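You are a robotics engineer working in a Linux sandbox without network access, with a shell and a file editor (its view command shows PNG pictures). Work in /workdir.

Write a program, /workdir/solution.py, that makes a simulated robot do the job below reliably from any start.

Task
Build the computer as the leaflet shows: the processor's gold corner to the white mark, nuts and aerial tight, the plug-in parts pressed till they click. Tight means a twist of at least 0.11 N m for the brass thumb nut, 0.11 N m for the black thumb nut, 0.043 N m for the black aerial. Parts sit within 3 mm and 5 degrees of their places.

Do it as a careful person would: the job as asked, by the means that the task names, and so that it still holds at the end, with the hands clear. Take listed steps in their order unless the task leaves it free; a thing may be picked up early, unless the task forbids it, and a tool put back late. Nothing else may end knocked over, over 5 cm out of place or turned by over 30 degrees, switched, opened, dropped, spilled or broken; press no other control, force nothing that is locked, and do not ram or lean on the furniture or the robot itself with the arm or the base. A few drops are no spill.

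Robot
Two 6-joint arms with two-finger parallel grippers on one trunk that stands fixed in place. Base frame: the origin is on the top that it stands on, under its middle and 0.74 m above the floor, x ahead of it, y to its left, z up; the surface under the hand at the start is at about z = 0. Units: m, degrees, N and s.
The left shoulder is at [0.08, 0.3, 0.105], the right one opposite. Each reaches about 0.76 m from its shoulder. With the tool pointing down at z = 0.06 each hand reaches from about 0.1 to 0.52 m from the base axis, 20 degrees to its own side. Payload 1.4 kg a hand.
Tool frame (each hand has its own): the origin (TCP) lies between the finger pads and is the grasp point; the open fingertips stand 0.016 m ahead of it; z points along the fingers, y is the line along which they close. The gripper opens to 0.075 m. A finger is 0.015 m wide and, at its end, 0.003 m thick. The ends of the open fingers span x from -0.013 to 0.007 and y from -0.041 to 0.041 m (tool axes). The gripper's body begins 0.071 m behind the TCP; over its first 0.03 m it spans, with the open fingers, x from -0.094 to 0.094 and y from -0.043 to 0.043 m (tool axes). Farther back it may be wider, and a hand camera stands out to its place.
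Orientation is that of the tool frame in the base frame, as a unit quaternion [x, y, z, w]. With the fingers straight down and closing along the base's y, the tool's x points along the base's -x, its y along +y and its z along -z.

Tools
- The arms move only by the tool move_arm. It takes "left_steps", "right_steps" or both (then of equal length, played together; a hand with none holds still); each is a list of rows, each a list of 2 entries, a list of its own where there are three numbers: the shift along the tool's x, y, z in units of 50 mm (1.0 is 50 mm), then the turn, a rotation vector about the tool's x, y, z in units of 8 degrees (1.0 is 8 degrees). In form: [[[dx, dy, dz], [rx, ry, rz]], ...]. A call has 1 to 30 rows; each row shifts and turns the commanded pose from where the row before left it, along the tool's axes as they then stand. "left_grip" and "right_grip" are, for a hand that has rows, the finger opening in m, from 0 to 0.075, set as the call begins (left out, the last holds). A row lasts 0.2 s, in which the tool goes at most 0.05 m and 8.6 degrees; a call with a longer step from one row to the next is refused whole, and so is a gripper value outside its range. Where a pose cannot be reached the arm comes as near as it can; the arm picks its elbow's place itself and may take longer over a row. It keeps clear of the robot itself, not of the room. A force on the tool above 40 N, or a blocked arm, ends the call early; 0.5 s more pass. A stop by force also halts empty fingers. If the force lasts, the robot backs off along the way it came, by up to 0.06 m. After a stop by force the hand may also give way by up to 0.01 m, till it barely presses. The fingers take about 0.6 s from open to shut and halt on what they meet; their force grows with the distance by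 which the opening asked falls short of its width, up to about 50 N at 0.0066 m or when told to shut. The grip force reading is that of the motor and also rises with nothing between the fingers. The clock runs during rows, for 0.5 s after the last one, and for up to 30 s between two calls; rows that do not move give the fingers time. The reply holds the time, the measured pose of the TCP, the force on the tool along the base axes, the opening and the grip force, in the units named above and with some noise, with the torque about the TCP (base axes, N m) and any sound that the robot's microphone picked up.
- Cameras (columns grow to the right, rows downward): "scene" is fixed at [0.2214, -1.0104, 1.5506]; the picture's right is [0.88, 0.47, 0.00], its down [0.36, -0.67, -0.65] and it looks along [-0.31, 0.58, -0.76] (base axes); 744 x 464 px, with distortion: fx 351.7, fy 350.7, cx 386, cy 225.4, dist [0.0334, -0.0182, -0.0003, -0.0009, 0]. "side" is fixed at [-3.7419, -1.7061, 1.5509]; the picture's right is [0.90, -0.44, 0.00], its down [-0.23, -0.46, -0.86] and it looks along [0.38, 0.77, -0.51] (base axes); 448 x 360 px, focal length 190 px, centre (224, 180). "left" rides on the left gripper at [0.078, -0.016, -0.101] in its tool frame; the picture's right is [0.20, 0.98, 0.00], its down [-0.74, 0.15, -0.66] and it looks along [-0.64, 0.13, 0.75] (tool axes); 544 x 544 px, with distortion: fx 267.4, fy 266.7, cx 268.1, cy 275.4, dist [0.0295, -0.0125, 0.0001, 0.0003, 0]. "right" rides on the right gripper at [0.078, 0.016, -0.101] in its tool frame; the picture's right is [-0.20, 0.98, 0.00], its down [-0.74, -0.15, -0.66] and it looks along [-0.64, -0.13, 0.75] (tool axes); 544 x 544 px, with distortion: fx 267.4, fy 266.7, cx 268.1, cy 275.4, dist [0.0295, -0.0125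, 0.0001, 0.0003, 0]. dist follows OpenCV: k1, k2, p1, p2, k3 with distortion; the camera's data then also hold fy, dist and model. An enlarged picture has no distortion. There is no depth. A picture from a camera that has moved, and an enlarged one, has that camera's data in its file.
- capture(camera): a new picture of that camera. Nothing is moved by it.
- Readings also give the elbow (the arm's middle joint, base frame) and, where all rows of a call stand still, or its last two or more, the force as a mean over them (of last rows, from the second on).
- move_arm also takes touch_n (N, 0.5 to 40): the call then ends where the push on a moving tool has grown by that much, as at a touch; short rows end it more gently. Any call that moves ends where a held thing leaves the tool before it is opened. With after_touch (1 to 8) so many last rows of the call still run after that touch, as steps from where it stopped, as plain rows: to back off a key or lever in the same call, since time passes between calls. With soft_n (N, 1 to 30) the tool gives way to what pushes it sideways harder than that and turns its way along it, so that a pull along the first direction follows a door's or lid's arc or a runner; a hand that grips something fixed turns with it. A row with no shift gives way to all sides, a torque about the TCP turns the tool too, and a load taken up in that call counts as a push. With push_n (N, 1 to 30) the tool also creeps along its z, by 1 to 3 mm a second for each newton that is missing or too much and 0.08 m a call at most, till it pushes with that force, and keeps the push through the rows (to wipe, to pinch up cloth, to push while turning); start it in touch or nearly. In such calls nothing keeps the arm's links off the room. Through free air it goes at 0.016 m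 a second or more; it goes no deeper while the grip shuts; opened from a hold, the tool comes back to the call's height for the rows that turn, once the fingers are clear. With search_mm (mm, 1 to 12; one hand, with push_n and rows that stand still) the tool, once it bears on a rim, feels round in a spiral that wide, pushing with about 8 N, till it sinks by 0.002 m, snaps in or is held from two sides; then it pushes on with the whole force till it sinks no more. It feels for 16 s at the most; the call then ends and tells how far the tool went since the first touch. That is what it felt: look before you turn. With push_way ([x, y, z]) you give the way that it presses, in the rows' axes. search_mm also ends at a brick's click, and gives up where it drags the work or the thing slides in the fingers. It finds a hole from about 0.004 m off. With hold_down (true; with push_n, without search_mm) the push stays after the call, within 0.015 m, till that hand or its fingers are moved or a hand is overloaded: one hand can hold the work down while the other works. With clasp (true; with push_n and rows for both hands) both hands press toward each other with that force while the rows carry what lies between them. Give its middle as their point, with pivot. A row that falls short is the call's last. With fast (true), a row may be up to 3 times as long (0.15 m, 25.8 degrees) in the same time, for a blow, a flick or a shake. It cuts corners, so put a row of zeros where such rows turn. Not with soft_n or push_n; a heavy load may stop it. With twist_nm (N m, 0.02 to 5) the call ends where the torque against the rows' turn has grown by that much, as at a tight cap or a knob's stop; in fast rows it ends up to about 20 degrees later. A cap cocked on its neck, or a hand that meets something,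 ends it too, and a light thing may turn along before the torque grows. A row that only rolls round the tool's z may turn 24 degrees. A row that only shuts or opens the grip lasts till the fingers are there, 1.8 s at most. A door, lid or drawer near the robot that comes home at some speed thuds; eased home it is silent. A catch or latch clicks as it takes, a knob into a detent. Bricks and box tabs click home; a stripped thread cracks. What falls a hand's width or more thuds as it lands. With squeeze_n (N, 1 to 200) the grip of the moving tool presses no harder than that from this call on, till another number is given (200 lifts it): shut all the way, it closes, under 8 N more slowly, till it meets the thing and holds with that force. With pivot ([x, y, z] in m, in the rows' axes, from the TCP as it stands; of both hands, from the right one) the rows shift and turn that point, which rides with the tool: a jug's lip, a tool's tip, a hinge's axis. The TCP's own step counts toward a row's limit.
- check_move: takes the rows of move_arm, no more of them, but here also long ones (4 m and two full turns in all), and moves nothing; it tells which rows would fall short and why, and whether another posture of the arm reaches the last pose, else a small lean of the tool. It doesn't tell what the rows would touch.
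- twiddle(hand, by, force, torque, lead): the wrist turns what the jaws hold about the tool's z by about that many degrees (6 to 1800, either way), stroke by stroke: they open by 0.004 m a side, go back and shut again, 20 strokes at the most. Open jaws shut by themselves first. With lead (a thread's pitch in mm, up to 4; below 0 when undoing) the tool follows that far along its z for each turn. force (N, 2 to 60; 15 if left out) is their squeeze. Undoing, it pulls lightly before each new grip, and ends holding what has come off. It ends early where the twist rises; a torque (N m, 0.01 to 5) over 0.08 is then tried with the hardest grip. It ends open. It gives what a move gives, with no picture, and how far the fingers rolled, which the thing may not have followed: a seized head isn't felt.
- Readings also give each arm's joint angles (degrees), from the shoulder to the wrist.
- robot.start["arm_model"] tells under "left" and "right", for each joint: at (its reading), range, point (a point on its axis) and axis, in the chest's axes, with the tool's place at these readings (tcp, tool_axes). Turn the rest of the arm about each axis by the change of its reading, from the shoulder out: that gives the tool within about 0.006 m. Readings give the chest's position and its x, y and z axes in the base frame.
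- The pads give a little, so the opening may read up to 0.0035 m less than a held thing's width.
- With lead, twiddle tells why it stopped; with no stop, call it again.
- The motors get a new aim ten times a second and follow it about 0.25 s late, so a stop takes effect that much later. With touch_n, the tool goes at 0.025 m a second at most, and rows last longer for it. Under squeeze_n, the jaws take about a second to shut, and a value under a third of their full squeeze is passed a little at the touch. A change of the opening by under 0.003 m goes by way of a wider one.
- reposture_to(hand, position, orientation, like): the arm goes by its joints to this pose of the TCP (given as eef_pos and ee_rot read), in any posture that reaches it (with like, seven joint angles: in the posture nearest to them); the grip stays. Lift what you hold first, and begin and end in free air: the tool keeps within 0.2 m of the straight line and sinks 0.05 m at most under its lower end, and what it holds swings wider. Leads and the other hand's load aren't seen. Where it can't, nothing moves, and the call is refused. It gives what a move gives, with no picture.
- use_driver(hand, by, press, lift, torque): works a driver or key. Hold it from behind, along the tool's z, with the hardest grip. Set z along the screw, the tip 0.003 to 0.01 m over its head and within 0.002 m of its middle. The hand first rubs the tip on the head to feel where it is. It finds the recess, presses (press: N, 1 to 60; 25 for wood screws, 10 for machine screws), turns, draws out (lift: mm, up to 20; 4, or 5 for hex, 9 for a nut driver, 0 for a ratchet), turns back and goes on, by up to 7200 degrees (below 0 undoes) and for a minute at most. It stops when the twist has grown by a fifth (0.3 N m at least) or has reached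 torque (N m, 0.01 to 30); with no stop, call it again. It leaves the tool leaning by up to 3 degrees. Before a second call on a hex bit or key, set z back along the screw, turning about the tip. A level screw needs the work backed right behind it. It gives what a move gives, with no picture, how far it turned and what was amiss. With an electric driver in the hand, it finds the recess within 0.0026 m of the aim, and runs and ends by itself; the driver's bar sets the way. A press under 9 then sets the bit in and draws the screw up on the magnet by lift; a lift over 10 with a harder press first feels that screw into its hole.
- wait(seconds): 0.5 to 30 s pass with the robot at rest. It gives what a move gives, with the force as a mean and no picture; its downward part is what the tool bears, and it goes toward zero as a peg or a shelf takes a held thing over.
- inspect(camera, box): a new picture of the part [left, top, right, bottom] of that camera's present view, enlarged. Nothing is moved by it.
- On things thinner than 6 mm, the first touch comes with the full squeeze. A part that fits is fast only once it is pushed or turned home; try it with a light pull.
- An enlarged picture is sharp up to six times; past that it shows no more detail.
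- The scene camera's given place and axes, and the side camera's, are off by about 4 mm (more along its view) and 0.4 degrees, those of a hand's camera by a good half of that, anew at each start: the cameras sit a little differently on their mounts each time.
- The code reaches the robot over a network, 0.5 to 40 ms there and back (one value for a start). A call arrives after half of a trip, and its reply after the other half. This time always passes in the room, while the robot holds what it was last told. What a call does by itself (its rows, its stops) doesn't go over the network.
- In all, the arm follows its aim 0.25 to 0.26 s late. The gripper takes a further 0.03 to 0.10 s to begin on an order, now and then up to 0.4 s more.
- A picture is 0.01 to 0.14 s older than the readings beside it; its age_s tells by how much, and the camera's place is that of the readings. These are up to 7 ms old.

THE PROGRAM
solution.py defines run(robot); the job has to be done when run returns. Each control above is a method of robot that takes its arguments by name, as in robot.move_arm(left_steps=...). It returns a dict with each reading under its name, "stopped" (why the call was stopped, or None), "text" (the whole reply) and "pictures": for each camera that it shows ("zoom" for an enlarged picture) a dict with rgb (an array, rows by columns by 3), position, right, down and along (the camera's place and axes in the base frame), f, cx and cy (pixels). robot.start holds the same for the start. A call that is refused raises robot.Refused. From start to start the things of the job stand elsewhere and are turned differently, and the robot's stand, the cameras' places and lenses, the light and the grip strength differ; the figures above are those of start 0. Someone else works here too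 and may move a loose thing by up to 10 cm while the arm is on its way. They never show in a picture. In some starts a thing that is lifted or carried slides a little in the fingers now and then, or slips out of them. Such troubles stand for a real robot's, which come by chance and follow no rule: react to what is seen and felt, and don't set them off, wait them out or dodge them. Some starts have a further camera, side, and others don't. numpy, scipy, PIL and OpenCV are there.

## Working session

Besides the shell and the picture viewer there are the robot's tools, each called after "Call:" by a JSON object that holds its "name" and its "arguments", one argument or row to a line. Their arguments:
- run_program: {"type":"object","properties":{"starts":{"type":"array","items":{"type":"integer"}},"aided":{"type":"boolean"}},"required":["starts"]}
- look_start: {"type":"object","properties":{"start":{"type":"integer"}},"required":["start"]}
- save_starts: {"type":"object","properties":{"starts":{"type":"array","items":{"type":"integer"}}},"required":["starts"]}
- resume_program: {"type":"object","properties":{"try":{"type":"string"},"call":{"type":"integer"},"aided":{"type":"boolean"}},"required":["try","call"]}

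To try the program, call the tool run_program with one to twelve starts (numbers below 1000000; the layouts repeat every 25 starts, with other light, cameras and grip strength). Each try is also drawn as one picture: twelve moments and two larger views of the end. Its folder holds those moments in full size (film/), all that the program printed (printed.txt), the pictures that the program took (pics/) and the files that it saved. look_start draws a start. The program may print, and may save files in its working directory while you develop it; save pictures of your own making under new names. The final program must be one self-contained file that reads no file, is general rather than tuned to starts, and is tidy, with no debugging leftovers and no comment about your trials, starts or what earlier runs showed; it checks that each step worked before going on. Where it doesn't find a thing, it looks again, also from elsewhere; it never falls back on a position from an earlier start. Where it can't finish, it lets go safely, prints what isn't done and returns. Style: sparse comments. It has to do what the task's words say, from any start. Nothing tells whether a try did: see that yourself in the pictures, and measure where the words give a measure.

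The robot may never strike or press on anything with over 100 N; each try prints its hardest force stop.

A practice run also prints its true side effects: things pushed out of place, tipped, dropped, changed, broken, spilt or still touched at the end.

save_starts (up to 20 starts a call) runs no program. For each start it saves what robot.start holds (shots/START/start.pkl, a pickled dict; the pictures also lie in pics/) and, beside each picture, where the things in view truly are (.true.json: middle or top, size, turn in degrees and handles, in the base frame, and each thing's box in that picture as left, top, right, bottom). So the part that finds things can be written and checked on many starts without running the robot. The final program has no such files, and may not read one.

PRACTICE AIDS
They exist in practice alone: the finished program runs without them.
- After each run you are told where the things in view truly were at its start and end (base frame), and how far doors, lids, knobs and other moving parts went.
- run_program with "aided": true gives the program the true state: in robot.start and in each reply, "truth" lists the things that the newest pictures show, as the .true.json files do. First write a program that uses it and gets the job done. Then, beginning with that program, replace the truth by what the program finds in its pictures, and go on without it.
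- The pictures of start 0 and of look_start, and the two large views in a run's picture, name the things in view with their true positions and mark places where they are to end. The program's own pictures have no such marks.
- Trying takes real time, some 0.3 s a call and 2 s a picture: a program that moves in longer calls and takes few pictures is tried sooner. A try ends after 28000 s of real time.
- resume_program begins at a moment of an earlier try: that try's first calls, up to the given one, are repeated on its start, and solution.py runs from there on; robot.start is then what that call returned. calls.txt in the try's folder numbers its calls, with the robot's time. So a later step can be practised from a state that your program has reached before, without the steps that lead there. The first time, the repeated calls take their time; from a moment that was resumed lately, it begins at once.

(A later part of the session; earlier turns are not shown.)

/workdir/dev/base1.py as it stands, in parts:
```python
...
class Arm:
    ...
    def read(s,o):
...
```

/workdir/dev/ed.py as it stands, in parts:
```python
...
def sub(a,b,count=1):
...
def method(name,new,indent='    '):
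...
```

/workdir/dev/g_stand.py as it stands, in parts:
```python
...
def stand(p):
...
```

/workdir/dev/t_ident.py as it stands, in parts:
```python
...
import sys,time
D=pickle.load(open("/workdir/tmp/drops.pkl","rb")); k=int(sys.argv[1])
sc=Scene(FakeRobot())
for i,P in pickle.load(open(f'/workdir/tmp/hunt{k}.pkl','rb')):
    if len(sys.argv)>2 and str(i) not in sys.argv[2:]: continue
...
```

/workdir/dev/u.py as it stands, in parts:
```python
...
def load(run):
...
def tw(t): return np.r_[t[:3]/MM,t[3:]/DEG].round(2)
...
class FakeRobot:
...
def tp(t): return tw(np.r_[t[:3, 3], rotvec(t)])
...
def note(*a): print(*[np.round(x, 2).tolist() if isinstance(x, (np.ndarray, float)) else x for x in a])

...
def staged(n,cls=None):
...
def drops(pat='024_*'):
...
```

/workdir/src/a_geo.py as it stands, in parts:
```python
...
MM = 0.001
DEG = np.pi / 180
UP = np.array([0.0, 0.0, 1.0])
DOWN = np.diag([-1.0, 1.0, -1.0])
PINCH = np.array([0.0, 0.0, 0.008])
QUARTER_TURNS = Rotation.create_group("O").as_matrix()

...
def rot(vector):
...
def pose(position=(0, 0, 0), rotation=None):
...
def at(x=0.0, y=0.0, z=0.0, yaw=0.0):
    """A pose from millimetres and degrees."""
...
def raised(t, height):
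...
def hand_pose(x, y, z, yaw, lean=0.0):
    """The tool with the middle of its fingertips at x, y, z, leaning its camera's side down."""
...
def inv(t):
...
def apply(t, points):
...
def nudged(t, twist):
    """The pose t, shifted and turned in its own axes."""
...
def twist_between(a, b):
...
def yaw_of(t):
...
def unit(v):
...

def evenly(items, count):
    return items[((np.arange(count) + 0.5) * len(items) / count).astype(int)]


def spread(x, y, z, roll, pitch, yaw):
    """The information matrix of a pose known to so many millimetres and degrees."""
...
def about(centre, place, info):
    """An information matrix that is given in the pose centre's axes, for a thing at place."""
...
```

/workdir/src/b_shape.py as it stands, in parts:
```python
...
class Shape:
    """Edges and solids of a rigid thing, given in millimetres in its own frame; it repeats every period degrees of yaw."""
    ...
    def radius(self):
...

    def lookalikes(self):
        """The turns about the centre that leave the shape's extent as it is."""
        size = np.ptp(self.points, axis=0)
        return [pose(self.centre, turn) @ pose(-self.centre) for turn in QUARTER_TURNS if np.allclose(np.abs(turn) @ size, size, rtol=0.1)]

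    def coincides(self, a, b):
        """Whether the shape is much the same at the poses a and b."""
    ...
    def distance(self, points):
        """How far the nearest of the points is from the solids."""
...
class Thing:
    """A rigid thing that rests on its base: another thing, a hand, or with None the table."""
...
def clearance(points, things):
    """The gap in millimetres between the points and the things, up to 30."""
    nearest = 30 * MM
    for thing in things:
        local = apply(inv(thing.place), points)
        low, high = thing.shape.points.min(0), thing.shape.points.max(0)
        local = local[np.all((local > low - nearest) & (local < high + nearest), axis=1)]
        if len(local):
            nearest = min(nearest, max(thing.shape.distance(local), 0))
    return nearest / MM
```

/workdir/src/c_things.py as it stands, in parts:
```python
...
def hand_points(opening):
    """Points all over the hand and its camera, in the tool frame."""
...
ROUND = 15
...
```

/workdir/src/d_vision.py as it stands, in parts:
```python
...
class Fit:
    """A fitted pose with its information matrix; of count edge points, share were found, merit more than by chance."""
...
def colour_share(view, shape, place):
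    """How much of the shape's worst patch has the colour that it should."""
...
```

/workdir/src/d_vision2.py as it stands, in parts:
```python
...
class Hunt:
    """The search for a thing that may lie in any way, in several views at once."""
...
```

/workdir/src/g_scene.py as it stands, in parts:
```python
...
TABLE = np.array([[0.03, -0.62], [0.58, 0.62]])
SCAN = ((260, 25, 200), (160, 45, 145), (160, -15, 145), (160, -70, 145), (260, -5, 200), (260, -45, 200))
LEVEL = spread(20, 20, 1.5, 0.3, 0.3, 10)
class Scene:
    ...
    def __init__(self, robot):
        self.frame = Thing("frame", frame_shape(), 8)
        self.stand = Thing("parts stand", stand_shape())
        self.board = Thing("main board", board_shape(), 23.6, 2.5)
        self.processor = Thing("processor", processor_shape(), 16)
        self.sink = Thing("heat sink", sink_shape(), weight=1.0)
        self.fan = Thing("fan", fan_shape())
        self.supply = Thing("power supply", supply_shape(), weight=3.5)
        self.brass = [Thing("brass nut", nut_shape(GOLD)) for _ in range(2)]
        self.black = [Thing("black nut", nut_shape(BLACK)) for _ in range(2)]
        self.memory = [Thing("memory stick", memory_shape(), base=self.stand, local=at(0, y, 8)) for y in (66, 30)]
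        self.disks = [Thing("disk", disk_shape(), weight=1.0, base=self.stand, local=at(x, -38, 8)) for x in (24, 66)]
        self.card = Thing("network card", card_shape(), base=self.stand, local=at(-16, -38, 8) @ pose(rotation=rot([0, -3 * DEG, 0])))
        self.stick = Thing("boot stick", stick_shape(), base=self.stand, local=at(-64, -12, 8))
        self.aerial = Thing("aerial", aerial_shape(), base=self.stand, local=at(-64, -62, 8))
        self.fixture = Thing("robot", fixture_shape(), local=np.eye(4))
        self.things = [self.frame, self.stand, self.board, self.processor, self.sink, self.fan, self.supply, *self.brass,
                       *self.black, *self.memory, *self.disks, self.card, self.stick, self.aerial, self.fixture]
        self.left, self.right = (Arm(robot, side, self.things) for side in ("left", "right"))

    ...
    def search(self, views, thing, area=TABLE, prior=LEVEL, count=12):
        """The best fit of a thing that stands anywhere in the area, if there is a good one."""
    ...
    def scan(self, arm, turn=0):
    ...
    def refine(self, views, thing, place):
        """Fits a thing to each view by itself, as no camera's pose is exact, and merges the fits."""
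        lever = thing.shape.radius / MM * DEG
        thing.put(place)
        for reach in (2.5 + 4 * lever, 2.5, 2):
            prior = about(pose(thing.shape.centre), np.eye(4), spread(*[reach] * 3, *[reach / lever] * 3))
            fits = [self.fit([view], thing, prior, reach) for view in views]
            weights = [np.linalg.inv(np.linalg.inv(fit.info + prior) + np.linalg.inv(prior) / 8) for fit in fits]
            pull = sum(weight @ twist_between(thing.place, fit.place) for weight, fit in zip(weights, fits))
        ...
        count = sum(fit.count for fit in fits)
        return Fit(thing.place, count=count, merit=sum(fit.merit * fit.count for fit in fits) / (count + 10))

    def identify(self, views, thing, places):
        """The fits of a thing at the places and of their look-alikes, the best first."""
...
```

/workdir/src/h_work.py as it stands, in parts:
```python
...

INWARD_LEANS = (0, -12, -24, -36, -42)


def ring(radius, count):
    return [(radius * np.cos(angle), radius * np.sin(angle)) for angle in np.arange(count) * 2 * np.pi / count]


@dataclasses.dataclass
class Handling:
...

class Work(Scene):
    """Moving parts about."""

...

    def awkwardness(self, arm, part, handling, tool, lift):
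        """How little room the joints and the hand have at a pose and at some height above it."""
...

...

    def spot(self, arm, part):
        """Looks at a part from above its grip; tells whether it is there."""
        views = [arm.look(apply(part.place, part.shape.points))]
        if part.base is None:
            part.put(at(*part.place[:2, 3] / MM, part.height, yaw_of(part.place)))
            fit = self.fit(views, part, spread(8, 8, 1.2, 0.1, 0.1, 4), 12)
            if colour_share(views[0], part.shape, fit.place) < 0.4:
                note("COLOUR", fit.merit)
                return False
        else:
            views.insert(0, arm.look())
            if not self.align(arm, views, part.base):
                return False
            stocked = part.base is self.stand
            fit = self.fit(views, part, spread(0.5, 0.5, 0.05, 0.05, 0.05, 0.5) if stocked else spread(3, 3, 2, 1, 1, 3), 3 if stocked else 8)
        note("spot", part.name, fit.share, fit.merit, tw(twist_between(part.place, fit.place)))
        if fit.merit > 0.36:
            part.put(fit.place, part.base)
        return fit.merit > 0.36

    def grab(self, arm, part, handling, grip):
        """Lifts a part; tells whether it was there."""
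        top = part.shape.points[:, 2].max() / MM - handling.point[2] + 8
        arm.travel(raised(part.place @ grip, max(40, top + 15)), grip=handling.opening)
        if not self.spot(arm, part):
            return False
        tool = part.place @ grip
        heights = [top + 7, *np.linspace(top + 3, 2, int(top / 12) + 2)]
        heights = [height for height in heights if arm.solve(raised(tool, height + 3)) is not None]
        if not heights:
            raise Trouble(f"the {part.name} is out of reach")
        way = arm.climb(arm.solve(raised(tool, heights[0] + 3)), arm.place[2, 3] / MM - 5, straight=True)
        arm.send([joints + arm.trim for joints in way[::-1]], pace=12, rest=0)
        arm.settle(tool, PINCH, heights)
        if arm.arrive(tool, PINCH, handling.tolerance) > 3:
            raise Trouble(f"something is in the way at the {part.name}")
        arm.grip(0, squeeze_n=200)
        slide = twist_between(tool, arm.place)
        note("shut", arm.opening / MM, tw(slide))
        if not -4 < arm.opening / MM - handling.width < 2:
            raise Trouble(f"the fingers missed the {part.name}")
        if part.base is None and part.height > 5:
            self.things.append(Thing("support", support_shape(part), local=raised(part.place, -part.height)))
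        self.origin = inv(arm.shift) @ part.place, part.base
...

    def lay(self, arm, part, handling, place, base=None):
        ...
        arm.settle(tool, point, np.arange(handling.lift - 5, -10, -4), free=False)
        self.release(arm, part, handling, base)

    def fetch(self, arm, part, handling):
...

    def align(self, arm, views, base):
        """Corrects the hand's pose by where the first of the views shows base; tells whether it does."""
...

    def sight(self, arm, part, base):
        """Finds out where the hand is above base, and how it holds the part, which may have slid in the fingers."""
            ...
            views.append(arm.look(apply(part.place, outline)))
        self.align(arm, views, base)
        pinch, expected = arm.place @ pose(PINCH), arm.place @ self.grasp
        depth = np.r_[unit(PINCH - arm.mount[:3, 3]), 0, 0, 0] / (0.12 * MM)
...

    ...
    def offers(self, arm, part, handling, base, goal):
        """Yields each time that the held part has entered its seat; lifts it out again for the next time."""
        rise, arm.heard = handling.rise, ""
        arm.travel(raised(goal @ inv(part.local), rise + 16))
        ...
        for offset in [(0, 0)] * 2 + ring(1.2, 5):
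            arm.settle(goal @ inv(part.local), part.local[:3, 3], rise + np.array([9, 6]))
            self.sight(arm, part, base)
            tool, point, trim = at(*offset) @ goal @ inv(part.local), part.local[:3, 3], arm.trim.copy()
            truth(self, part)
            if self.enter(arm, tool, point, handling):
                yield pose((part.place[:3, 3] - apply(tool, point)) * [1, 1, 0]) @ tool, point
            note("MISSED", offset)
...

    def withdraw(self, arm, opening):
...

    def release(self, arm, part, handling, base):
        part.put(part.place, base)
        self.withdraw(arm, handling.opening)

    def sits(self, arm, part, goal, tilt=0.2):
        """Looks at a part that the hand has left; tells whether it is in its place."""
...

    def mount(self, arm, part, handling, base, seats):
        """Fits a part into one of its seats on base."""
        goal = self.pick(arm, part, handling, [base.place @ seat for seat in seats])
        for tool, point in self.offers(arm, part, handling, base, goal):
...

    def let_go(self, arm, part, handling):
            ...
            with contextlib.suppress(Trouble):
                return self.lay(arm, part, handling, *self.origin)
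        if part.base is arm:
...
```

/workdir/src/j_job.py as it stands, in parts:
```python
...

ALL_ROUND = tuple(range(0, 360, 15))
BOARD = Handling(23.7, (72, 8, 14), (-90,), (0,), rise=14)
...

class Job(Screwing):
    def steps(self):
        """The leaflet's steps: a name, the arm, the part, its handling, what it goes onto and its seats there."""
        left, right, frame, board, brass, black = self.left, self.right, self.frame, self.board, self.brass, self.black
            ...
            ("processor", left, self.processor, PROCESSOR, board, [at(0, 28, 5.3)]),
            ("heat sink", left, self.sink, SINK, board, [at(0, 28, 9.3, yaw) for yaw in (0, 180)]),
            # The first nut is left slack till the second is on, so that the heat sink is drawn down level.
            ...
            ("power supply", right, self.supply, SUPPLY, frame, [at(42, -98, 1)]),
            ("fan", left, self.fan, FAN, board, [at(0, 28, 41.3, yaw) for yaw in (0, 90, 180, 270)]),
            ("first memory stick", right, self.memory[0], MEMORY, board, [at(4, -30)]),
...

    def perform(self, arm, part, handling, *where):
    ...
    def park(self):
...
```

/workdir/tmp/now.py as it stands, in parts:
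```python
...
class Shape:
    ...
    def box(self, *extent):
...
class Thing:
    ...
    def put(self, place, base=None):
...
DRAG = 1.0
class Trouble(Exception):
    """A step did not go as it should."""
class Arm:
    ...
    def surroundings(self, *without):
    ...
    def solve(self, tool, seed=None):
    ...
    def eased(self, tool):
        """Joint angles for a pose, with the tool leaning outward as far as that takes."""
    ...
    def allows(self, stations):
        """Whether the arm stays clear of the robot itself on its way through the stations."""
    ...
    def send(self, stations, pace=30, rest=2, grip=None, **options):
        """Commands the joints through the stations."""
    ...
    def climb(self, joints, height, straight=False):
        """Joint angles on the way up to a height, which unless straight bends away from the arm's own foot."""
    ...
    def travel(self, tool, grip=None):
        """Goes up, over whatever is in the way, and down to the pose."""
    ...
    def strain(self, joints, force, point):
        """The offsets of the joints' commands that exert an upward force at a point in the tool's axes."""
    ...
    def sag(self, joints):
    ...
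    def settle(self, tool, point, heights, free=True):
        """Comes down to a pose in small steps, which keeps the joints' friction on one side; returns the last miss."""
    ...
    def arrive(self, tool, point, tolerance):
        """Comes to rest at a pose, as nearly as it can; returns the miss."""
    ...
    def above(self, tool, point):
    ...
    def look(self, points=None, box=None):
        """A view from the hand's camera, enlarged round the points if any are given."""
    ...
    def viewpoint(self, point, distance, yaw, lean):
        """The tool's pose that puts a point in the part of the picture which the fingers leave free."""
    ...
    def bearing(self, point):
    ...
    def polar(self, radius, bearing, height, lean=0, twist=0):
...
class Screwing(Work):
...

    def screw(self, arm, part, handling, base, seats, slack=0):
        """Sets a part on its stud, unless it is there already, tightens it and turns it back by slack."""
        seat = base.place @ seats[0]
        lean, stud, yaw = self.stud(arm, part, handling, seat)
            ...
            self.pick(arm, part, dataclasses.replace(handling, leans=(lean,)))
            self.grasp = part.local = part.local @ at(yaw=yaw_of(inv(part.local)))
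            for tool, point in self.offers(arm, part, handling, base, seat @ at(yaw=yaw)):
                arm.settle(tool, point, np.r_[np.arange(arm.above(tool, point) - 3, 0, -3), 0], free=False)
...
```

```bash
cd /workdir && ./py <<'E'
import json
A={}
for n in range(25):
    for f in glob.glob(f'/workdir/shots/{n}/pics/000_*.true.json'):
        for t in json.load(open(f))['things']:
            if 'centre' in t and abs(t['centre'][1])<1 and -.3<t['centre'][0]<.9: A.setdefault(t['name'],{})[tuple(t['centre'])]=t.get('size')
            elif 'centre' not in t: A.setdefault('?'+t['name'],{})[tuple(t.get('top',t.get('middle',[0,0,0])))]=t.get('size')
for k,v in A.items():
    c=np.array(list(v))*1000; print(k,len(c),c.min(0).astype(int),c.max(0).astype(int),list(v.values())[0])
E
```

```text
main board 25 [393 255  50] [437 286  50] [0.17, 0.17, 0.056]
processor 24 [291 421  18] [454 468  18] [0.038, 0.038, 0.004]
heat sink 21 [129 119  20] [277 257  20] [0.056, 0.106, 0.039]
power supply 21 [ 125 -244   23] [268 -99  23] [0.055, 0.095, 0.045]
black thumb nut 19 [ 193 -449    8] [ 387 -267    8] [0.021, 0.021, 0.015]
memory stick 49 [ 395 -294   25] [ 451 -187   25] [0.007, 0.133, 0.034]
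disk drive 50 [ 422 -372   58] [ 504 -291   58] [0.07, 0.01, 0.1]
brass thumb nut 4 [ 114 -460    8] [ 357 -368    8] [0.021, 0.021, 0.015]
cooling fan 24 [182 251   8] [314 417   8] [0.056, 0.056, 0.015]
network card 25 [ 374 -360   39] [ 415 -290   39] [0.094, 0.015, 0.062]
orange boot stick 25 [ 336 -336   34] [ 374 -264   34] [0.018, 0.008, 0.052]
black aerial 25 [ 333 -386   58] [ 376 -314   58] [0.014, 0.014, 0.1]
parts stand 24 [ 400 -324   13] [ 439 -253   13] [0.17, 0.17, 0.026]
pink block 22 [305 421   8] [454 468   8] [0.056, 0.056, 0.016]
computer frame 1 [350   0  16] [350   0  16] [0.3, 0.2, 0.032]
board rest 18 [393 255  11] [437 286  11] [0.14, 0.14, 0.022]
masking tape 1 [660 500  13] [660 500  13] [0.112, 0.112, 0.025]
leaflet 5 [613 -79 133] [659 118 133] [0.42, 0.193, 0.265]
```

View /workdir/start0/pics/000_scene.png

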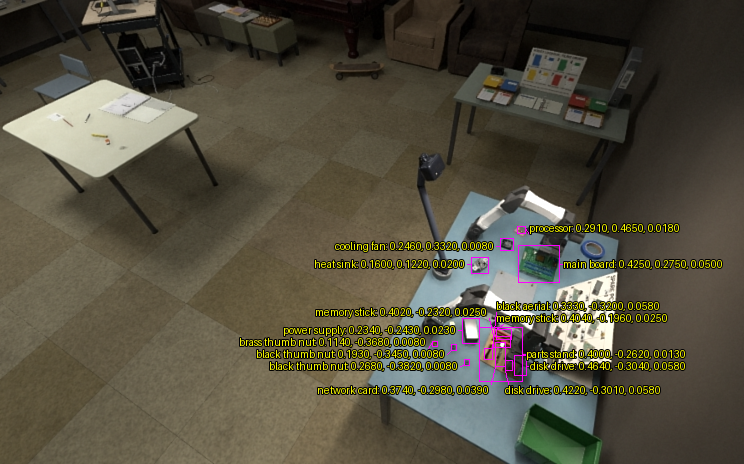

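```bash
cd /workdir && cat > src/g_scene2.py <<'E'


# ---------------------------------------------------------------- choosing grips

X, Y, Z = rot(UP * 90 * DEG), np.eye(3), rot([90 * DEG, 0, 0])
SLANTS = [quarter + angle for quarter in range(0, 360, 90) for angle in (0, 15, 30, 42, 48, 60, 75)]


@dataclasses.dataclass
class Grip:
    tool: np.ndarray  # in the part's frame
    width: float
    opening: float
    spare: bool = False  # only good for moving the part about


@dataclasses.dataclass
class Spot:
    """A pose of a part, with the cost of taking or leaving it there."""

    cost: float
    place: np.ndarray = None
    base: Thing = None
    final: bool = False


@dataclasses.dataclass
class Handling:
    """How a part is gripped and fitted, in millimetres and degrees."""

    width: float
    point: tuple  # between the fingertips, in the part's frame
    yaws: tuple
    leans: tuple
    rise: float  # how far above its seat it first meets the mouth
    room: float = 10.0  # how much wider the fingers open
    lift: float = 20.0  # frees it from where it stood
    tolerance: float = 1.8
    clicks: bool = False
    turns: float = 0.0  # of its thread
    squeeze: float = 200.0  # N with which it is tightened
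    twist: float = 0.0  # N m to which it is tightened
    pinches: tuple = ()  # width, axis and point of each way to take it when it lies badly
    stowed: tuple = ()  # the turns about its y with which it fits into the stand

    @property
    def opening(self):
        return min(self.width + self.room, 75)

    @property
    def inside(self):
        return max(self.rise - 3.5, 0.7)

    def grips(self):
        return [Grip(hand_pose(*self.point, yaw, lean), self.width, self.opening) for lean in self.leans for yaw in self.yaws]

    def spare_grips(self, shape):
        """Grips from all sides, none so deep that the fingertips stand out beyond the part."""
        grips = []
        for (width, axis, point), yaw, slant in itertools.product(self.pinches, (0, 180), SLANTS):
            tool = at(*point) @ pose(rotation=axis) @ hand_pose(0, 0, 0, yaw, slant)
            tips, way = apply(tool, FINGERTIP), np.abs(tool[:3, 2])
            beyond = np.maximum(tips - shape.corners.max(0), shape.corners.min(0) - tips).max(0) + 0.3 * MM
            back = max((beyond[way > 0.55] / way[way > 0.55]).max(), 0)
            grip = Grip(tool @ pose(-UP * back), width, min(width + 12, 75), True)
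            if shape.distance(apply(grip.tool, hand_points(grip.opening * MM))) > 1.5 * MM:
                grips.append(grip)
        return grips


def cheapest(spots):
    return min(spots, key=lambda spot: spot.cost)


def stances(shape):
    """The ways in which a shape stands on the table, and what their wobble costs."""
    found = []
    for turn, yaw in itertools.product(QUARTER_TURNS, (0, 30, 60)):
        place = shape.grounded(pose(rotation=turn) @ pose(-shape.centre))
        corners = apply(place, shape.corners)
        wobble = corners[:, 2].max() / np.ptp(corners[corners[:, 2] < 1.5 * MM, :2], axis=0).min()
        if wobble < 12 and not any(shape.coincides(at(yaw=yaw) @ place, other.place) for other in found):
            found.append(Spot(wobble, at(yaw=yaw) @ place))
    return found


class Planner(Scene):
    """Finds the easiest way to get a part into the grip in which it is fitted."""

    def awkwardness(self, arm, part, grip, place, lift):
        """How little room the joints and the hand have with the part at a place, and at some height above it."""
        tool, points = place @ grip.tool, hand_points(grip.opening * MM)
        if tool[2, 2] > -0.55 or abs(tool[2, 1]) > 0.6:
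            return np.inf
        hand = apply(tool, points)
        if (hand[:, 2] + points[:, 2] / 20).min() < min(part.shape.lowest(place), 0):
            return np.inf
        low = arm.solve(tool)
        high = None if low is None else arm.solve(raised(tool, lift), low)
        if high is None:
            return np.inf
        hand = np.vstack([hand, hand + UP * lift * MM])
        room, own_room = clearance(hand, arm.surroundings(part, self.fixture)), clearance(hand, [self.fixture])
        cramped = (30 - own_room) / 8 + max(170 - arm.radius(apply(tool, -0.15 * UP)), 0) / 40
        leaning = 4 * (1 + tool[2, 2]) + 8 * abs(tool[2, 1]) + 10 * ((hand[:, 0] - 0.7 * hand[:, 2]).max() > LEAFLET)
        return 6 / (0.1 + min(map(arm.chain.margin, (low, high)))) + 6 / (0.3 + max(room, 0)) - 15 * min(room, 0) + cramped + leaning

    def reach(self, arm, part, grip, spot, lift):
        """The spot with the cost of a grip there, the part being turned in the best of the ways that look the same."""
        twins = [spot.place @ at(yaw=yaw) for yaw in range(0, 360, part.shape.period)]
        return cheapest(Spot(spot.cost + self.awkwardness(arm, part, grip, twin, lift), twin, spot.base, spot.final) for twin in twins)

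    def rests(self, arm, part, handling):
        """Where a part may be put down on its way: on the freest spots of the table, or in the stand."""
        def crowding(centre):
            rings = [np.c_[ring(part.shape.radius + gap * MM, 60), np.full(60, gap / 3 * MM)] for gap in (0, 20, 50, 90)]
            return sum(1 / (1 + max(clearance(centre[:3, 3] + points, arm.surroundings(part)), 0)) / 3 ** k for k, points in enumerate(rings))

        grid = [arm.polar(radius, bearing, 0) for radius in (220, 250, 190, 160) for bearing in sorted(range(-70, 71, 10), key=abs)]
        centres = []
        for centre in sorted((at(*tool[:2, 3] / MM, 0, yaw_of(tool)) for tool in grid), key=crowding):
            if len(centres) < 3 and all(np.linalg.norm((centre - other)[:2, 3]) > 50 * MM for other in centres):
                centres.append(centre)
        poses = stances(part.shape)
        rests = [Spot(stance.cost + cost, centre @ stance.place) for centre in centres for cost in [50 * crowding(centre)] for stance in poses]
        for angle in handling.stowed:
            turn = pose(rotation=rot([0, angle * DEG, 0]))
            rests.append(Spot(3, self.stand.place @ self.homes[part] @ turn @ pose(-part.shape.foot(turn)), self.stand))
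        return rests

    def peril(self, arm, tool):
        """The cost of how near the arm comes to the robot's own body on its way to a pose."""
        for spare, cost in ((10, 0), (4, 3), (0, 8)):
            nearer = at(*unit(arm.chain.points[0, :2] - tool[:2, 3]) * spare) @ tool
            low, high = arm.solve(nearer), arm.eased(raised(nearer, 45))
            if low is not None and high is not None and arm.allows([*arm.climb(arm.joints, 180), *arm.climb(high, 180)[::-1], low]):
                return cost
        return np.inf

    def choose(self, arm, part, handling, grips, ends, limit):
        """The grip, start and end of the move that costs least, if that is under the limit."""
        moves = [(grip, self.reach(arm, part, grip, Spot(end.cost, part.place), handling.lift + 5), end)
                 for grip, end in zip(grips, ends) if end.cost < limit]
        best = None
        for grip, start, end in sorted(moves, key=lambda move: move[1].cost)[:40]:
            for spot in [start] if end.final else [start, end]:
                if start.cost < limit:
                    start.cost += self.peril(arm, spot.place @ grip.tool)
            if start.cost < limit:
                limit, best = start.cost, (grip, start.place, end)
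        note("choose", part.name, limit, *([tp(best[0].tool @ pose(PINCH) @ inv(pose(rotation=DOWN))), (arm.solve(best[1] @ best[0].tool) / DEG).round(), "" if best[2].final else tp(best[2].place)] if best else []))
        return best

    def plan(self, arm, part, handling, goal):
        """The grip, start and end of the next move: straight to the goal, or else to a rest from where it is easier."""
        grips = handling.grips()
        ends = [Spot(0, final=True) if goal is None else self.reach(arm, part, grip, Spot(0, goal, final=True), handling.rise + 12) for grip in grips]
        move = self.choose(arm, part, handling, grips, ends, 48 if part.base else 21)
        if move is None:
            grips += handling.spare_grips(part.shape)
            ends += [Spot(np.inf)] * (len(grips) - len(ends))
            table = [[self.reach(arm, part, grip, rest, handling.lift + 8) for grip in grips] for rest in self.rests(arm, part, handling)]
            for _ in range(4):
                onward = [8 + min(spot.cost + end.cost for spot, end in zip(row, ends)) for row in table]
                ends = [cheapest([end] + [Spot(row[k].cost + rest, row[k].place, row[k].base) for row, rest in zip(table, onward)])
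                        for k, end in enumerate(ends)]
            move = self.choose(arm, part, handling, grips, ends, 200)
        if move is None:
            raise Trouble(f"there is no way to grip the {part.name}")
        return move
E
./py <<'E'
from ed import *
s=open('/workdir/src/h_work.py').read()
a=s.index('INWARD_LEANS ='); b=s.index('class Work(')
s=s[:a]+s[b:].replace('class Work(Scene)','class Work(Planner)')
open('/workdir/src/h_work.py','w').write(s)
import re
s=open('/workdir/src/h_work.py').read()
a=s.index('    def awkwardness'); b=s.index('    def align(')
s=s[:a]+'''    def spot(self, arm, part):
        """Looks at a part from above its grip; returns it, or what it stands on, if that is missing."""
        views = [arm.look(apply(part.place, part.shape.points))]
        if part.base is None:
            centre = pose(apply(part.place, part.shape.centre))
            fit = self.fit(views, part, about(centre, part.place, spread(8, 8, 1.2, 0.1, 0.1, 4)), 12)
            fit.merit *= colour_share(views[0], part.shape, fit.place) > 0.4
        else:
            views.insert(0, arm.look())
            if not self.align(arm, views, part.base) and part.base is self.stand:
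                return self.stand
            stocked = part.base is self.stand
            fit = self.fit(views, part, spread(0.5, 0.5, 0.05, 0.05, 0.05, 0.5) if stocked else spread(3, 3, 2, 1, 1, 3), 3 if stocked else 8)
        note("spot", part.name, fit.share, fit.merit, tw(twist_between(part.place, fit.place)))
        if fit.merit < 0.36:
            return part
        part.put(fit.place, part.base)
        return None

    def grab(self, arm, part, handling, grip):
        """Lifts a part; returns what is missing instead, if anything is."""
        top = (apply(part.place, part.shape.points)[:, 2].max() - apply(part.place @ grip.tool, PINCH)[2]) / MM + 8
        arm.travel(raised(part.place @ grip.tool, max(40, top + 15)), grip=grip.opening)
        missing = self.spot(arm, part)
        if missing:
            return missing
        tool = part.place @ grip.tool
        stages = [raised(tool @ at(y=-height * tool[2, 1]), height) for height in (top + 7, *np.linspace(top + 3, 2, int(top / 12) + 2))]
        stages = [stage for stage in stages if arm.solve(raised(stage, 3)) is not None]
        if not stages:
            raise Trouble(f"the {part.name} is out of reach")
        way = arm.climb(arm.solve(raised(stages[0], 3)), arm.place[2, 3] / MM - 5, straight=True)
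        arm.send([joints + arm.trim for joints in way[::-1]], pace=12, rest=0)
        for stage in stages:
            arm.settle(stage, PINCH, [0])
        if arm.arrive(raised(tool, -0.7 * grip.spare), PINCH, 0.9 if grip.spare else handling.tolerance) > 3 + 2 * grip.spare:
            raise Trouble(f"something is in the way at the {part.name}")
        arm.grip(0, squeeze_n=200)
        slide = twist_between(tool, arm.place)
        note("shut", arm.opening / MM, tw(slide))
        if not -4 < arm.opening / MM - grip.width < 2:
            raise Trouble(f"the fingers missed the {part.name}")
        if part in self.supports:
            self.things.append(Thing("support", self.supports.pop(part), local=part.place))
        self.origin = Spot(0, part.place if part.base else inv(arm.shift) @ part.place, part.base)
        part.base, part.local = arm, inv(nudged(grip.tool, slide * [1, 0, 1, 0, 1, 0]))
        self.grasp = part.local
        arm.trim += arm.sag(arm.joints) + arm.strain(arm.joints, 2 * DRAG, PINCH)
        arm.settle(tool, part.local[:3, 3], np.array([0.25, 1]) * handling.lift)
        return None

    def lay(self, arm, part, handling, spot):
        """Sets the held part down, or feels it into its well of the stand."""
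        if spot.base is self.stand:
            stowing = dataclasses.replace(handling, rise=handling.lift - 8, clicks=False)
            tool, point = next(self.offers(arm, part, stowing, spot.base, spot.place))
        else:
            arm.travel(raised(spot.place @ inv(part.local), handling.lift + 8))
            self.sight(arm, part, spot.base)
            tool, point = spot.place @ inv(part.local), apply(part.local, part.shape.foot(spot.place))
            arm.settle(tool, point, handling.lift + np.array([2, 0, -2]))
        arm.settle(tool, point, np.arange(arm.above(tool, point) - 4, -10, -3), free=False)
        part.put(spot.place, spot.base)
        self.withdraw(arm, arm.opening / MM + 12)

    def pick(self, arm, part, handling, goal=None):
        """Picks a part up, wherever it has got to and however it lies; returns the goal as it suits the grip."""
        (self.right if arm is self.left else self.left).park()
        missing = (part.base or part) if part.place is None else None
        for _ in range(8):
            if missing:
                (self.find_stand if missing is self.stand else self.find)(arm, missing)
            grip, start, end = self.plan(arm, part, handling, goal)
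            part.put(start, part.base)
            missing = self.grab(arm, part, handling, grip)
            if not missing and end.final:
                return end.place
            if not missing:
                self.lay(arm, part, handling, end)
                if start[2, 2] < 0.99 and not self.examine(arm, part, [part.place]):
                    missing = part
        raise Trouble(f"the {part.name} could not be picked up")

'''+s[b:]
open('/workdir/src/h_work.py','w').write(s)
sub('''def evenly(''','''def ring(radius, count):
    return [(radius * np.cos(angle), radius * np.sin(angle)) for angle in np.arange(count) * 2 * np.pi / count]


def evenly(''')
sub('''    def lookalikes(self):''','''    @functools.cached_property
    def corners(self):
        boxes = self.boxes + [np.array([[x - radius, y - radius, z0], [x + radius, y + radius, z1]]) for x, y, radius, z0, z1 in self.rods]
        return np.array([corner for box in boxes for corner in itertools.product(*box.T)])

    def lowest(self, place):
        return apply(place, self.corners)[:, 2].min()

    def grounded(self, place):
        return raised(place, -self.lowest(place) / MM)

    def foot(self, place):
        """The middle of the side that is down at a place."""
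        return np.clip(self.centre * UP - place[2, :3].round(), self.corners.min(0) * [1, 1, 0], self.corners.max(0))

    def lookalikes(self):''')
sub('''            nearest = min(nearest, max(thing.shape.distance(local), 0))''','''            nearest = min(nearest, thing.shape.distance(local))''')
sub('''local = local[np.all((local > low - nearest) & (local < high + nearest), axis=1)]''','''local = local[np.all((local > low - abs(nearest)) & (local < high + abs(nearest)), axis=1)]''')
sub('''QUARTER_TURNS =''','''FINGERTIP = np.array([[-0.006, 0.0, 0.0155], [0.007, 0.0, 0.0155]])
QUARTER_TURNS =''')
method('support_shape','''
def rest_shape():
    """What the main board lies on, in the board's frame."""
    return Shape(3).box(0, 0, 140, 140, -23.6, -17.6).box(0, -45, 140, 10, -17.6, -2).box(0, 45, 140, 10, -17.6, -2)


def block_shape():
    """What the processor lies on, in the processor's frame."""
    return Shape(3).box(0, 0, 56, 56, -16, -2)
''','')
sub('''        self.left, self.right = (Arm''','''        self.homes = {thing: thing.local for thing in self.things if thing.base is self.stand}
        self.supports = {self.board: rest_shape(), self.processor: block_shape()}
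        self.left, self.right = (Arm''')
sub('''SCAN = (''','''LEAFLET = 0.52
SCAN = (''')
sub('''        self.align(arm, views, base)
        pinch,''','''        if base:
            self.align(arm, views, base)
        pinch,''')
sub('''            arm.settle(goal @ inv(part.local), part.local[:3, 3], rise + np.array([9, 6]))''','''            arm.settle(goal @ inv(part.local), apply(part.local, foot), rise + np.array([9, 6]))''')
sub('''inv(part.local), part.local[:3, 3], arm.trim.copy()''','''inv(part.local), apply(part.local, foot), arm.trim.copy()''')
sub('''        rise, arm.heard = handling.rise, ""''','''        rise, foot, arm.heard = handling.rise, part.shape.foot(goal), ""''')
sub('''yield pose((part.place[:3, 3] - apply(tool, point))''','''yield pose((apply(arm.place, point) - apply(tool, point))''')
sub('''    def release(self, arm, part, handling, base):
        part.put(part.place, base)
        self.withdraw(arm, handling.opening)

''','')
sub('''        self.release(arm, part, handling, base)
''','''        part.put(part.place, base)
        self.withdraw(arm, handling.opening)
''')
sub('''    def mount(self, arm, part, handling, base, seats):
        """Fits a part into one of its seats on base."""
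        goal = self.pick(arm, part, handling, [base.place @ seat for seat in seats])''','''    def mount(self, arm, part, handling, base, seat):
        """Fits a part into its seat on base."""
        goal = self.pick(arm, part, handling, base.place @ seat)''')
sub('self.lay(arm, part, handling, *self.origin)','self.lay(arm, part, handling, self.origin)')
sub('base, seats, slack=0','base, seat, slack=0')
sub('seat = base.place @ seats[0]','seat = base.place @ seat')
sub('''            self.grasp = part.local = part.local @ at(yaw=yaw_of(inv(part.local)))
''','')
s=open('/workdir/src/j_job.py').read()
s=s.replace('[at(0, 28, 9.3, yaw) for yaw in (0, 180)]','at(0, 28, 9.3)').replace('[at(0, 28, 41.3, yaw) for yaw in (0, 90, 180, 270)]','at(0, 28, 41.3)')
s=re.sub(r'\[(at\([^\]]*\))\]',r'\1',s)
a=s.index('ALL_ROUND ='); b=s.index('\n\nclass Job')
s=s[:a]+'''BOARD = Handling(23.7, (72, 8, 14), (-90,), (0,), rise=14, pinches=[(23.7, X, (72, 8, 14))])
NUT = Handling(21, (0, 0, 14.5), (0,), (8, 14, 20, 26, 32), rise=12.7, room=9, turns=6, twist=0.3,
               pinches=[(21, Y, (0, 0, 12)), (15, Z, (0, 0, 7.5))])
PROCESSOR = Handling(38, (0, 0, 7.7), (0, 180), (0, 4), rise=2.5, tolerance=0.8, pinches=[(38, X, (0, 0, 2)), (38, Y, (0, 0, 2))])
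SINK = Handling(56, (0, 0, 23), (0,), (-8, 0, 8, 16), rise=17, room=14, pinches=[(56, Y, (0, 0, 22)), (56, X, (0, 16, 12))])
SUPPLY = Handling(54.5, (0, 0, 34), (0, 180), (-8, 0, 8, 16), rise=9.5, room=14,
                  pinches=[(54.5, Y, (0, 0, 22)), (54.5, Y, (0, 0, 34)), (44.5, Z, (0, 0, 22))])
FAN = Handling(55.7, (0, 0, 10.5), (0,), (0, 8), rise=7.5, clicks=True, pinches=[(55.7, Y, (0, 0, 7.5))])
MEMORY = Handling(6.2, (0, 0, 29), (0,), (8, 16, 24), rise=6, lift=26, clicks=True, stowed=(0, 90),
                  pinches=[(6.2, Y, (0, 0, 24)), (6.2, Y, (40, 0, 24)), (33.6, Z, (0, 0, 16.8)), (33.6, Z, (40, 0, 16.8))])
DISK = Handling(70, (0, 0, 70), (0,), (20, 27, 34), rise=22.3, lift=24, clicks=True, stowed=(0,),
                pinches=[(70, Y, (0, 0, z)) for z in (30, 50, 70)] + [(9.6, X, (0, y, z)) for y in (-20, 20) for z in (50, 80)])
CARD = Handling(9.7, (-4.05, 0, 50), (90,), (10, 16, 22, 28), rise=9.15, lift=18, clicks=True, stowed=(0,),
                pinches=[(9.7, X, (-4.05, -6, 46)), (14.5, X, (-6.45, 36, 45)), (62, Z, (0, 0, 31))])
STICK = Handling(17, (0, 0, 42), (0,), (30, 36, 42), rise=9.3, lift=16, clicks=True, stowed=(0,),
                 pinches=[(17.5, Y, (0, 0, 28)), (17.5, Y, (0, 0, 40)), (7.75, X, (0, 0, 38))])
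AERIAL = Handling(9.4, (0, 0, 72), (0,), (26, 32, 38, 44), rise=11, lift=16, turns=3, squeeze=30, twist=0.09,
                  pinches=[(9.4, Y, (0, 0, 72)), (11, Y, (0, 0, 45))])
'''+s[b:]
open('/workdir/src/j_job.py','w').write(s)
method('find','''
    def circle(self, arm, point, distance, points=None):
        """Views of a point from several sides, enlarged round the points if any are given."""
        aim, views = arm.polar(np.clip(arm.radius(point), 150, 430), arm.bearing(point), point[2] / MM)[:3, 3], []
        for twist, lean in ((70, 5), (0, 25), (0, 0), (-70, 5)):
            with contextlib.suppress(Trouble):
                arm.travel(arm.viewpoint(aim, distance, arm.bearing(aim) + twist, lean), grip=75)
                views.append(arm.look(points))
        if not views:
            raise Trouble(f"the {arm.side} arm cannot look there")
        return views

    def examine(self, arm, thing, places):
        """Looks closely at the places, which lie together; tells whether the thing is there, and takes in how it lies."""
        shape, before = thing.shape, (thing.place, thing.base)
        views = self.circle(arm, apply(places[0], shape.centre), 215 + shape.radius / MM, apply(places[0], shape.points))
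        fit = self.identify(views, thing, places)[0]
        note("examine", thing.name, fit.merit, fit.count, tp(fit.place))
        if fit.merit < 0.45:
            thing.put(*before)
        elif before[1] and shape.coincides(before[0], fit.place):
            thing.put(*before)
        else:
            thing.put(shape.rested(fit.place))
        return fit.merit >= 0.45

    def find(self, arm, thing):
        """Looks for a part that is not where it was: first nearby, then all over the arm's side of the table."""
        last = (arm if thing.place is None else thing).place[:3, 3] * [1, 1, 0]
        grid = [arm.polar(radius, bearing, 0)[:3, 3] for radius, step in ((170, 45), (330, 25)) for bearing in range(-2 * step, 3 * step, step)]
        for point in [last] + sorted(grid, key=lambda point: np.linalg.norm(point - last)):
            thing.put(None)
            views = self.circle(arm, point, 270)
            fits = self.identify(views, thing, Hunt(views, thing.shape, arm.surroundings(self.fixture)).poses(point, 6))
            for _ in range(2):
                note("find", thing.name, *([fits[0].merit, fits[0].count, tp(fits[0].place)] if fits else []))
                thing.put(None)
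                near = [fit for fit in fits if np.linalg.norm(apply(fit.place - fits[0].place, thing.shape.centre)) < thing.shape.radius]
                if near and near[0].merit > 0.4 and self.examine(arm, thing, [fit.place for fit in near[:4]]):
                    return
                fits = [fit for fit in fits if fit not in near]
        raise Trouble(f"the {thing.name} is not to be seen")

    def find_stand(self, arm, stand):
        for turn in (0, 12, -12):
            fit = self.search(self.scan(arm, turn), stand)
            if fit:
                stand.put(fit.place)
                return
        raise Trouble(f"the {stand.name} is not to be seen")
''')
sub('''    def foot(self, place):''','''    def rested(self, place):
        """A measured place, set flat on the table if it nearly is; a round shape is rolled till its y is level."""
        if self.period == ROUND:
            place = place @ at(yaw=np.arctan2(place[2, 1], place[2, 0]) / DEG)
        up = place[2, :3]
        flat = place @ pose(self.centre, rot(np.cross(up.round(), up))) @ pose(-self.centre)
        lies_flat = np.abs(up).max() > np.cos(2 * DEG + 2 * MM / self.radius) and self.lowest(flat) < 4 * MM
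        return self.grounded(flat) if lies_flat else place

    def foot(self, place):''')
sub('''        return Fit(thing.place, count=count, merit=sum(fit.merit * fit.count for fit in fits) / (count + 10))''','''        coloured = np.mean([colour_share(view, thing.shape, fit.place) for view, fit in zip(views, fits)]) > 0.4
        return Fit(thing.place, count=count, merit=coloured * sum(fit.merit * fit.count for fit in fits) / (count + 10))''')
E
cat > dev/t_choose.py <<'E'
from u import *
import u,time,sys
FakeRobot.check_move=lambda s,**k:{'text':''}
u.note=lambda *a:print(' '.join(str(np.round(x).astype(int).tolist() if isinstance(x,np.ndarray) else round(x,1) if isinstance(x,float) else x) for x in (a[1][:5],)+a[2:]).replace(', ',','),end=' | ')
for n in map(int,sys.argv[1:]):
    job=staged(n); t=time.time(); print(n,end=': ')
    class Done(Exception): pass
    def pick(arm,part,handling,goal=None):
        if part.place is not None: job.plan(arm,part,handling,goal)
        raise Done
    job.pick=pick
    for name,*step in job.steps():
        arm,part,h,base,seat=step[:5]
        if part.base is base: continue
        try: job.perform(arm,part,h,base,seat)
        except Done: part.put(base.place@seat,base)
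    print(round(time.time()-t))
E
cd dev && python t_choose.py 0 1
```

```text
0: main  1.9 [72,8,14,0,0,-90] [8,41,67,73,90,-81]  | [None,(154,-26),(144,-16),(144,-16),(144,-16)] | brass 7.6 [0,0,14,0,-14,0] [-50,-43,153,72,77,-96]  | [(147,27),(147,27),(137,27),(127,37),(127,37)] | proce 3.1 [0,0,8,0,-4,0] [-38,11,113,53,93,30]  | heat  1.0 [0,0,23,0,-8,0] [64,-10,134,51,83,-49]  | [None,None,(89,9),(109,-11),(109,-11)] | black 1.4 [0,0,14,0,-26,0] [-33,-24,146,64,65,-102]  | [None,(137,-23),(137,-23),(137,-23),(137,-23)] | black 0.5 [0,0,14,0,-14,0] [-21,-9,136,42,97,30]  | power 1.2 [0,0,34,0,-8,0] [24,-17,137,62,82,-93]  | fan 1.9 [0,0,10,0,-8,0] [-15,-13,140,52,98,77]  | memor 3.4 [0,0,29,0,-8,0] [16,24,94,56,92,19]  | memor 4.6 [0,0,29,0,-16,0] [11,14,106,45,94,14]  | disk 1.4 [0,0,70,0,-20,0] [0,12,101,49,91,3]  | disk 1.5 [0,0,70,0,-20,0] [0,21,89,51,91,2]  | netwo 2.4 [-4,0,50,8,-8,90] [3,9,108,60,80,-84]  | boot  3.1 [0,0,42,0,-36,0] [9,-20,141,24,97,10]  | [(74,4),(94,-6),(104,-16),(104,-16)] | aeria 1.2 [0,0,72,0,-38,0] [-14,-19,133,37,66,-35]  | 5
1: main  1.9 [72,8,14,0,0,-90] [10,39,70,71,90,-78]  | [None,(154,-26),(144,-26),(144,-16),(144,-16)] | [(147,27),(147,27),(137,27),(127,37),(127,37)] | proce 3.2 [0,0,8,0,-4,0] [-35,19,103,58,95,81]  | heat  2.6 [0,0,23,0,0,0] [74,-19,141,58,89,-50]  | [None,None,(89,9),(109,-11),(109,-11)] | black 0.7 [0,0,14,0,-26,0] [-19,-5,134,40,113,60]  | [None,(137,-23),(137,-23),(137,-23),(137,-23)] | power 6.2 [0,0,34,0,0,0] [52,-15,136,59,89,-16]  | fan 1.9 [0,0,10,0,-8,0] [22,-15,141,52,82,-70]  | memor 3.4 [0,0,29,0,-8,0] [12,25,91,56,91,7]  | memor 4.6 [0,0,29,0,-16,0] [7,17,103,45,90,2]  | disk 1.4 [0,0,70,0,-20,0] [-3,18,93,50,87,-8]  | disk 1.6 [0,0,70,0,-20,0] [-3,27,80,54,87,-7]  | netwo 2.4 [-4,0,50,8,-8,90] [-2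,15,100,64,80,-97]  | boot  3.0 [0,0,42,0,-36,0] [-2,-14,137,22,86,-6]  | [(74,4),(94,-6),(104,-16),(104,-16)] | aeria 1.2 [0,0,72,0,-38,0] [-1,-11,128,33,113,32]  | 5
```

```bash
cd /workdir && cat > dev/t_plan.py <<'E'
from u import *
import u,sys,time
FakeRobot.check_move=lambda s,**k:{'text':''}
N=[]; u.note=lambda *a:N.append(a)
D=pickle.load(open("/workdir/tmp/drops.pkl","rb")); k=int(sys.argv[1])
for i,P in pickle.load(open(f'/workdir/tmp/hunt{k}.pkl','rb')):
    if len(sys.argv)>2 and str(i) not in sys.argv[2:] or i in (47,57,63,22,7,46,34,61) or D[i]['tilt']<5: continue
    d=D[i]; vs=views(d['run'],d['calls']); job=Job(FakeRobot())
    for t,(n,p,h) in zip(job.things,vs[0].things): t.put(p)
    name,arm,part,h,base,seat=[s[:6] for s in job.steps() if s[2].name==d['name'] and s[2].place is None][-1]
    part.put(part.shape.rested(job.identify(vs,part,P[:1])[0].place)); t=time.time(); out=[]
    if h.turns: h=dataclasses.replace(h,leans=h.leans[1:2])
    for _ in range(6):
        try: grip,start,end=job.plan(arm,part,h,None if h.turns else base.place@seat)
        except Trouble: out.append('NONE'); break
        T=start@grip.tool; up=lambda p:'xyz'[np.abs(p[2,:3]).argmax()].upper() if p[2,np.abs(p[2,:3]).argmax()]>0 else 'xyz'[np.abs(p[2,:3]).argmax()]
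        out.append(f"[{N[-1][2]:.0f}/{job.awkwardness(arm,part,grip,start,20):.0f}] {up(start)} w{grip.width:g} t{np.arccos(-T[2,2])/DEG:.0f}"+('' if end.final else f">{np.arccos(-(end.place@grip.tool)[2,2])/DEG:.0f} {'well' if end.base else ''}"))
        if end.final: break
        part.put(end.place,end.base)
    print(i,d['name'][:7],d['tilt'],' '.join(out),round(time.time()-t),'s',flush=True)
E
cd dev; (OMP_NUM_THREADS=1 timeout 560 python t_plan.py 0 > ../tmp/p0.txt 2>&1 &) ; OMP_NUM_THREADS=1 timeout 560 python t_plan.py 1 > ../tmp/p1.txt 2>&1; cat ../tmp/p[01].txt | sort -k2,2 -k1n
```

```text
9 aerial 92 [46/0] x w11 t0>0  [30/1] X w11 t42>48  [1/1] Z w9.4 t32 47 s
15 aerial 92 [46/1] x w11 t0>0  [30/1] x w11 t42>48  [1/1] Z w9.4 t32 49 s
21 aerial 97 [32/4] x w11 t48>48  [1/1] Z w9.4 t32 23 s
27 aerial 36 [8/7] Z w9.4 t25 0 s
4 black n 180 [42/4] z w21 t48>42  [19/1] x w21 t42>48  [0/0] Z w21 t14 196 s
16 black n 180 [43/6] z w21 t48>42  [19/1] x w21 t42>48  [0/0] Z w21 t14 162 s
29 black n 23 [30/30] Z w21 t30 95 s
3 brass n 90 [33/16] x w21 t48>42  [0/0] Z w21 t14 99 s
1 disk 66 [19/1] Y w9.6 t24>42 well [1/1] Z w70 t20 85 s
20 disk 38 [37/1] Z w70 t24>15  [1/1] Z w70 t20 78 s
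25 disk 29 [19/1] Z w70 t19>48 well [1/1] Z w70 t20 77 s
31 heat si 27 [3/2] Z w56 t27 0 s
0 memory  90 NONE 22 s
19 memory  89 NONE 17 s
8 network 125 NONE 14 s
14 network 128 NONE 13 s
```

```bash
cd /workdir && pkill -f t_plan; cat > dev/t_dbg.py <<'E'
from u import *
import u,sys,time
FakeRobot.check_move=lambda s,**k:{'text':''}
D=pickle.load(open("/workdir/tmp/drops.pkl","rb")); H=dict(pickle.load(open(f'/workdir/tmp/hunt0.pkl','rb'))+pickle.load(open(f'/workdir/tmp/hunt1.pkl','rb')))
def setup(i):
    d=D[i]; vs=views(d['run'],d['calls']); job=Job(FakeRobot())
    for t,(n,p,h) in zip(job.things,vs[0].things): t.put(p)
    name,arm,part,h,base,seat=[s[:6] for s in job.steps() if s[2].name==d['name'] and s[2].place is None][-1]
    part.put(part.shape.rested(job.identify(vs,part,H[i][:1])[0].place))
    return job,arm,part,h,base,seat
E
./py <<'E'
from t_dbg import *
for i in (0,8):
    job,arm,part,h,base,seat=setup(i)
    G=h.spare_grips(part.shape); print(len(G),{w:sum(g.width==w for g in G) for w in {g.width for g in G}})
    print([(k,g.width,round(c)) for k,g in enumerate(G) for c in [job.reach(arm,part,g,Spot(0,part.place),30).cost] if c<np.inf])
    R=job.rests(arm,part,h); print(len(R),sorted({(round(r.cost),tuple(r.place[2,:3].round().astype(int).tolist())) for r in R}))
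    for r in R[-2:]: print([(k,g.width,round(c)) for k,g in enumerate(G) for c in [job.reach(arm,part,g,r,34).cost] if c<np.inf])
E
```

```text
207 {33.6: 106, 6.2: 101}
[(129, 33.6, 2), (130, 33.6, 2), (131, 33.6, 3), (132, 33.6, 3), (133, 33.6, 4), (143, 33.6, 2), (144, 33.6, 2), (145, 33.6, 3), (146, 33.6, 3), (147, 33.6, 4), (182, 33.6, 5), (183, 33.6, 5), (184, 33.6, 5), (185, 33.6, 6), (186, 33.6, 6), (196, 33.6, 4), (197, 33.6, 2), (198, 33.6, 3), (199, 33.6, 3), (200, 33.6, 7)]
56 [(3, (-1, 0, 0)), (3, (0, -1, 0)), (3, (0, 0, 1)), (3, (0, 1, 0)), (5, (0, -1, 0)), (5, (0, 1, 0)), (8, (0, 0, -1)), (10, (0, 0, -1)), (11, (0, -1, 0)), (11, (0, 1, 0)), (16, (0, 0, -1))]
[(0, 6.2, 7), (1, 6.2, 7), (2, 6.2, 8), (3, 6.2, 8), (4, 6.2, 8), (28, 6.2, 7), (29, 6.2, 7), (30, 6.2, 8), (31, 6.2, 8), (32, 6.2, 8), (56, 6.2, 8), (57, 6.2, 7), (58, 6.2, 8), (59, 6.2, 8), (60, 6.2, 8), (78, 6.2, 7), (79, 6.2, 7), (80, 6.2, 8), (81, 6.2, 8), (82, 6.2, 8), (100, 6.2, 29)]
[(7, 6.2, 5), (8, 6.2, 4), (9, 6.2, 4), (10, 6.2, 4), (11, 6.2, 5), (35, 6.2, 5), (36, 6.2, 4), (37, 6.2, 4), (38, 6.2, 4), (39, 6.2, 5), (86, 6.2, 4), (87, 6.2, 4), (88, 6.2, 4), (89, 6.2, 5), (104, 33.6, 79), (105, 33.6, 79), (106, 33.6, 78), (107, 33.6, 6), (108, 33.6, 4), (109, 33.6, 4), (118, 33.6, 79), (119, 33.6, 79), (120, 33.6, 78), (121, 33.6, 6), (122, 33.6, 4), (123, 33.6, 4), (135, 33.6, 4), (136, 33.6, 4), (137, 33.6, 4), (138, 33.6, 5), (139, 33.6, 53), (140, 33.6, 76), (149, 33.6, 4), (150, 33.6, 4), (151, 33.6, 4), (152, 33.6, 5), (153, 33.6, 53), (154, 33.6, 76), (160, 33.6, 89), (161, 33.6, 88), (162, 33.6, 78), (163, 33.6, 77), (173, 33.6, 6), (174, 33.6, 6), (175, 33.6, 20), (190, 33.6, 10), (191, 33.6, 13), (201, 33.6, 11), (202, 33.6, 15), (203, 33.6, 74), (204, 33.6, 74)]
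148 {62: 56, 9.7: 36, 14.5: 56}
[(15, 9.7, 77), (16, 9.7, 76), (51, 14.5, 34), (52, 14.5, 2), (53, 14.5, 1), (54, 14.5, 1), (55, 14.5, 1), (56, 14.5, 1), (57, 14.5, 1), (58, 14.5, 34), (70, 14.5, 70), (71, 14.5, 1), (72, 14.5, 1), (73, 14.5, 1), (74, 14.5, 1), (75, 14.5, 1), (76, 14.5, 5), (133, 62, 10), (134, 62, 7), (135, 62, 9), (136, 62, 91), (137, 62, 306), (138, 62, 353)]
109 [(3, (-1, 0, 0)), (3, (0, 0, 1)), (3, (1, 0, 0)), (4, (1, 0, 0)), (9, (0, -1, 0)), (10, (0, -1, 0))]
[(96, 62, 60), (139, 62, 5), (140, 62, 4), (141, 62, 4), (142, 62, 4), (143, 62, 5), (144, 62, 6), (145, 62, 8)]
[(0, 9.7, 4), (1, 9.7, 5), (2, 9.7, 6), (17, 9.7, 5), (18, 9.7, 5), (19, 9.7, 5), (20, 9.7, 6), (21, 9.7, 6), (32, 9.7, 28), (33, 9.7, 7), (34, 9.7, 6), (35, 9.7, 5), (36, 14.5, 4), (37, 14.5, 4), (38, 14.5, 5), (39, 14.5, 31), (40, 14.5, 43), (60, 14.5, 8), (61, 14.5, 6), (62, 14.5, 5), (63, 14.5, 4), (64, 14.5, 9), (65, 14.5, 4), (66, 14.5, 5), (67, 14.5, 5), (68, 14.5, 7), (88, 14.5, 56), (89, 14.5, 55), (90, 14.5, 53), (91, 14.5, 42)]
```

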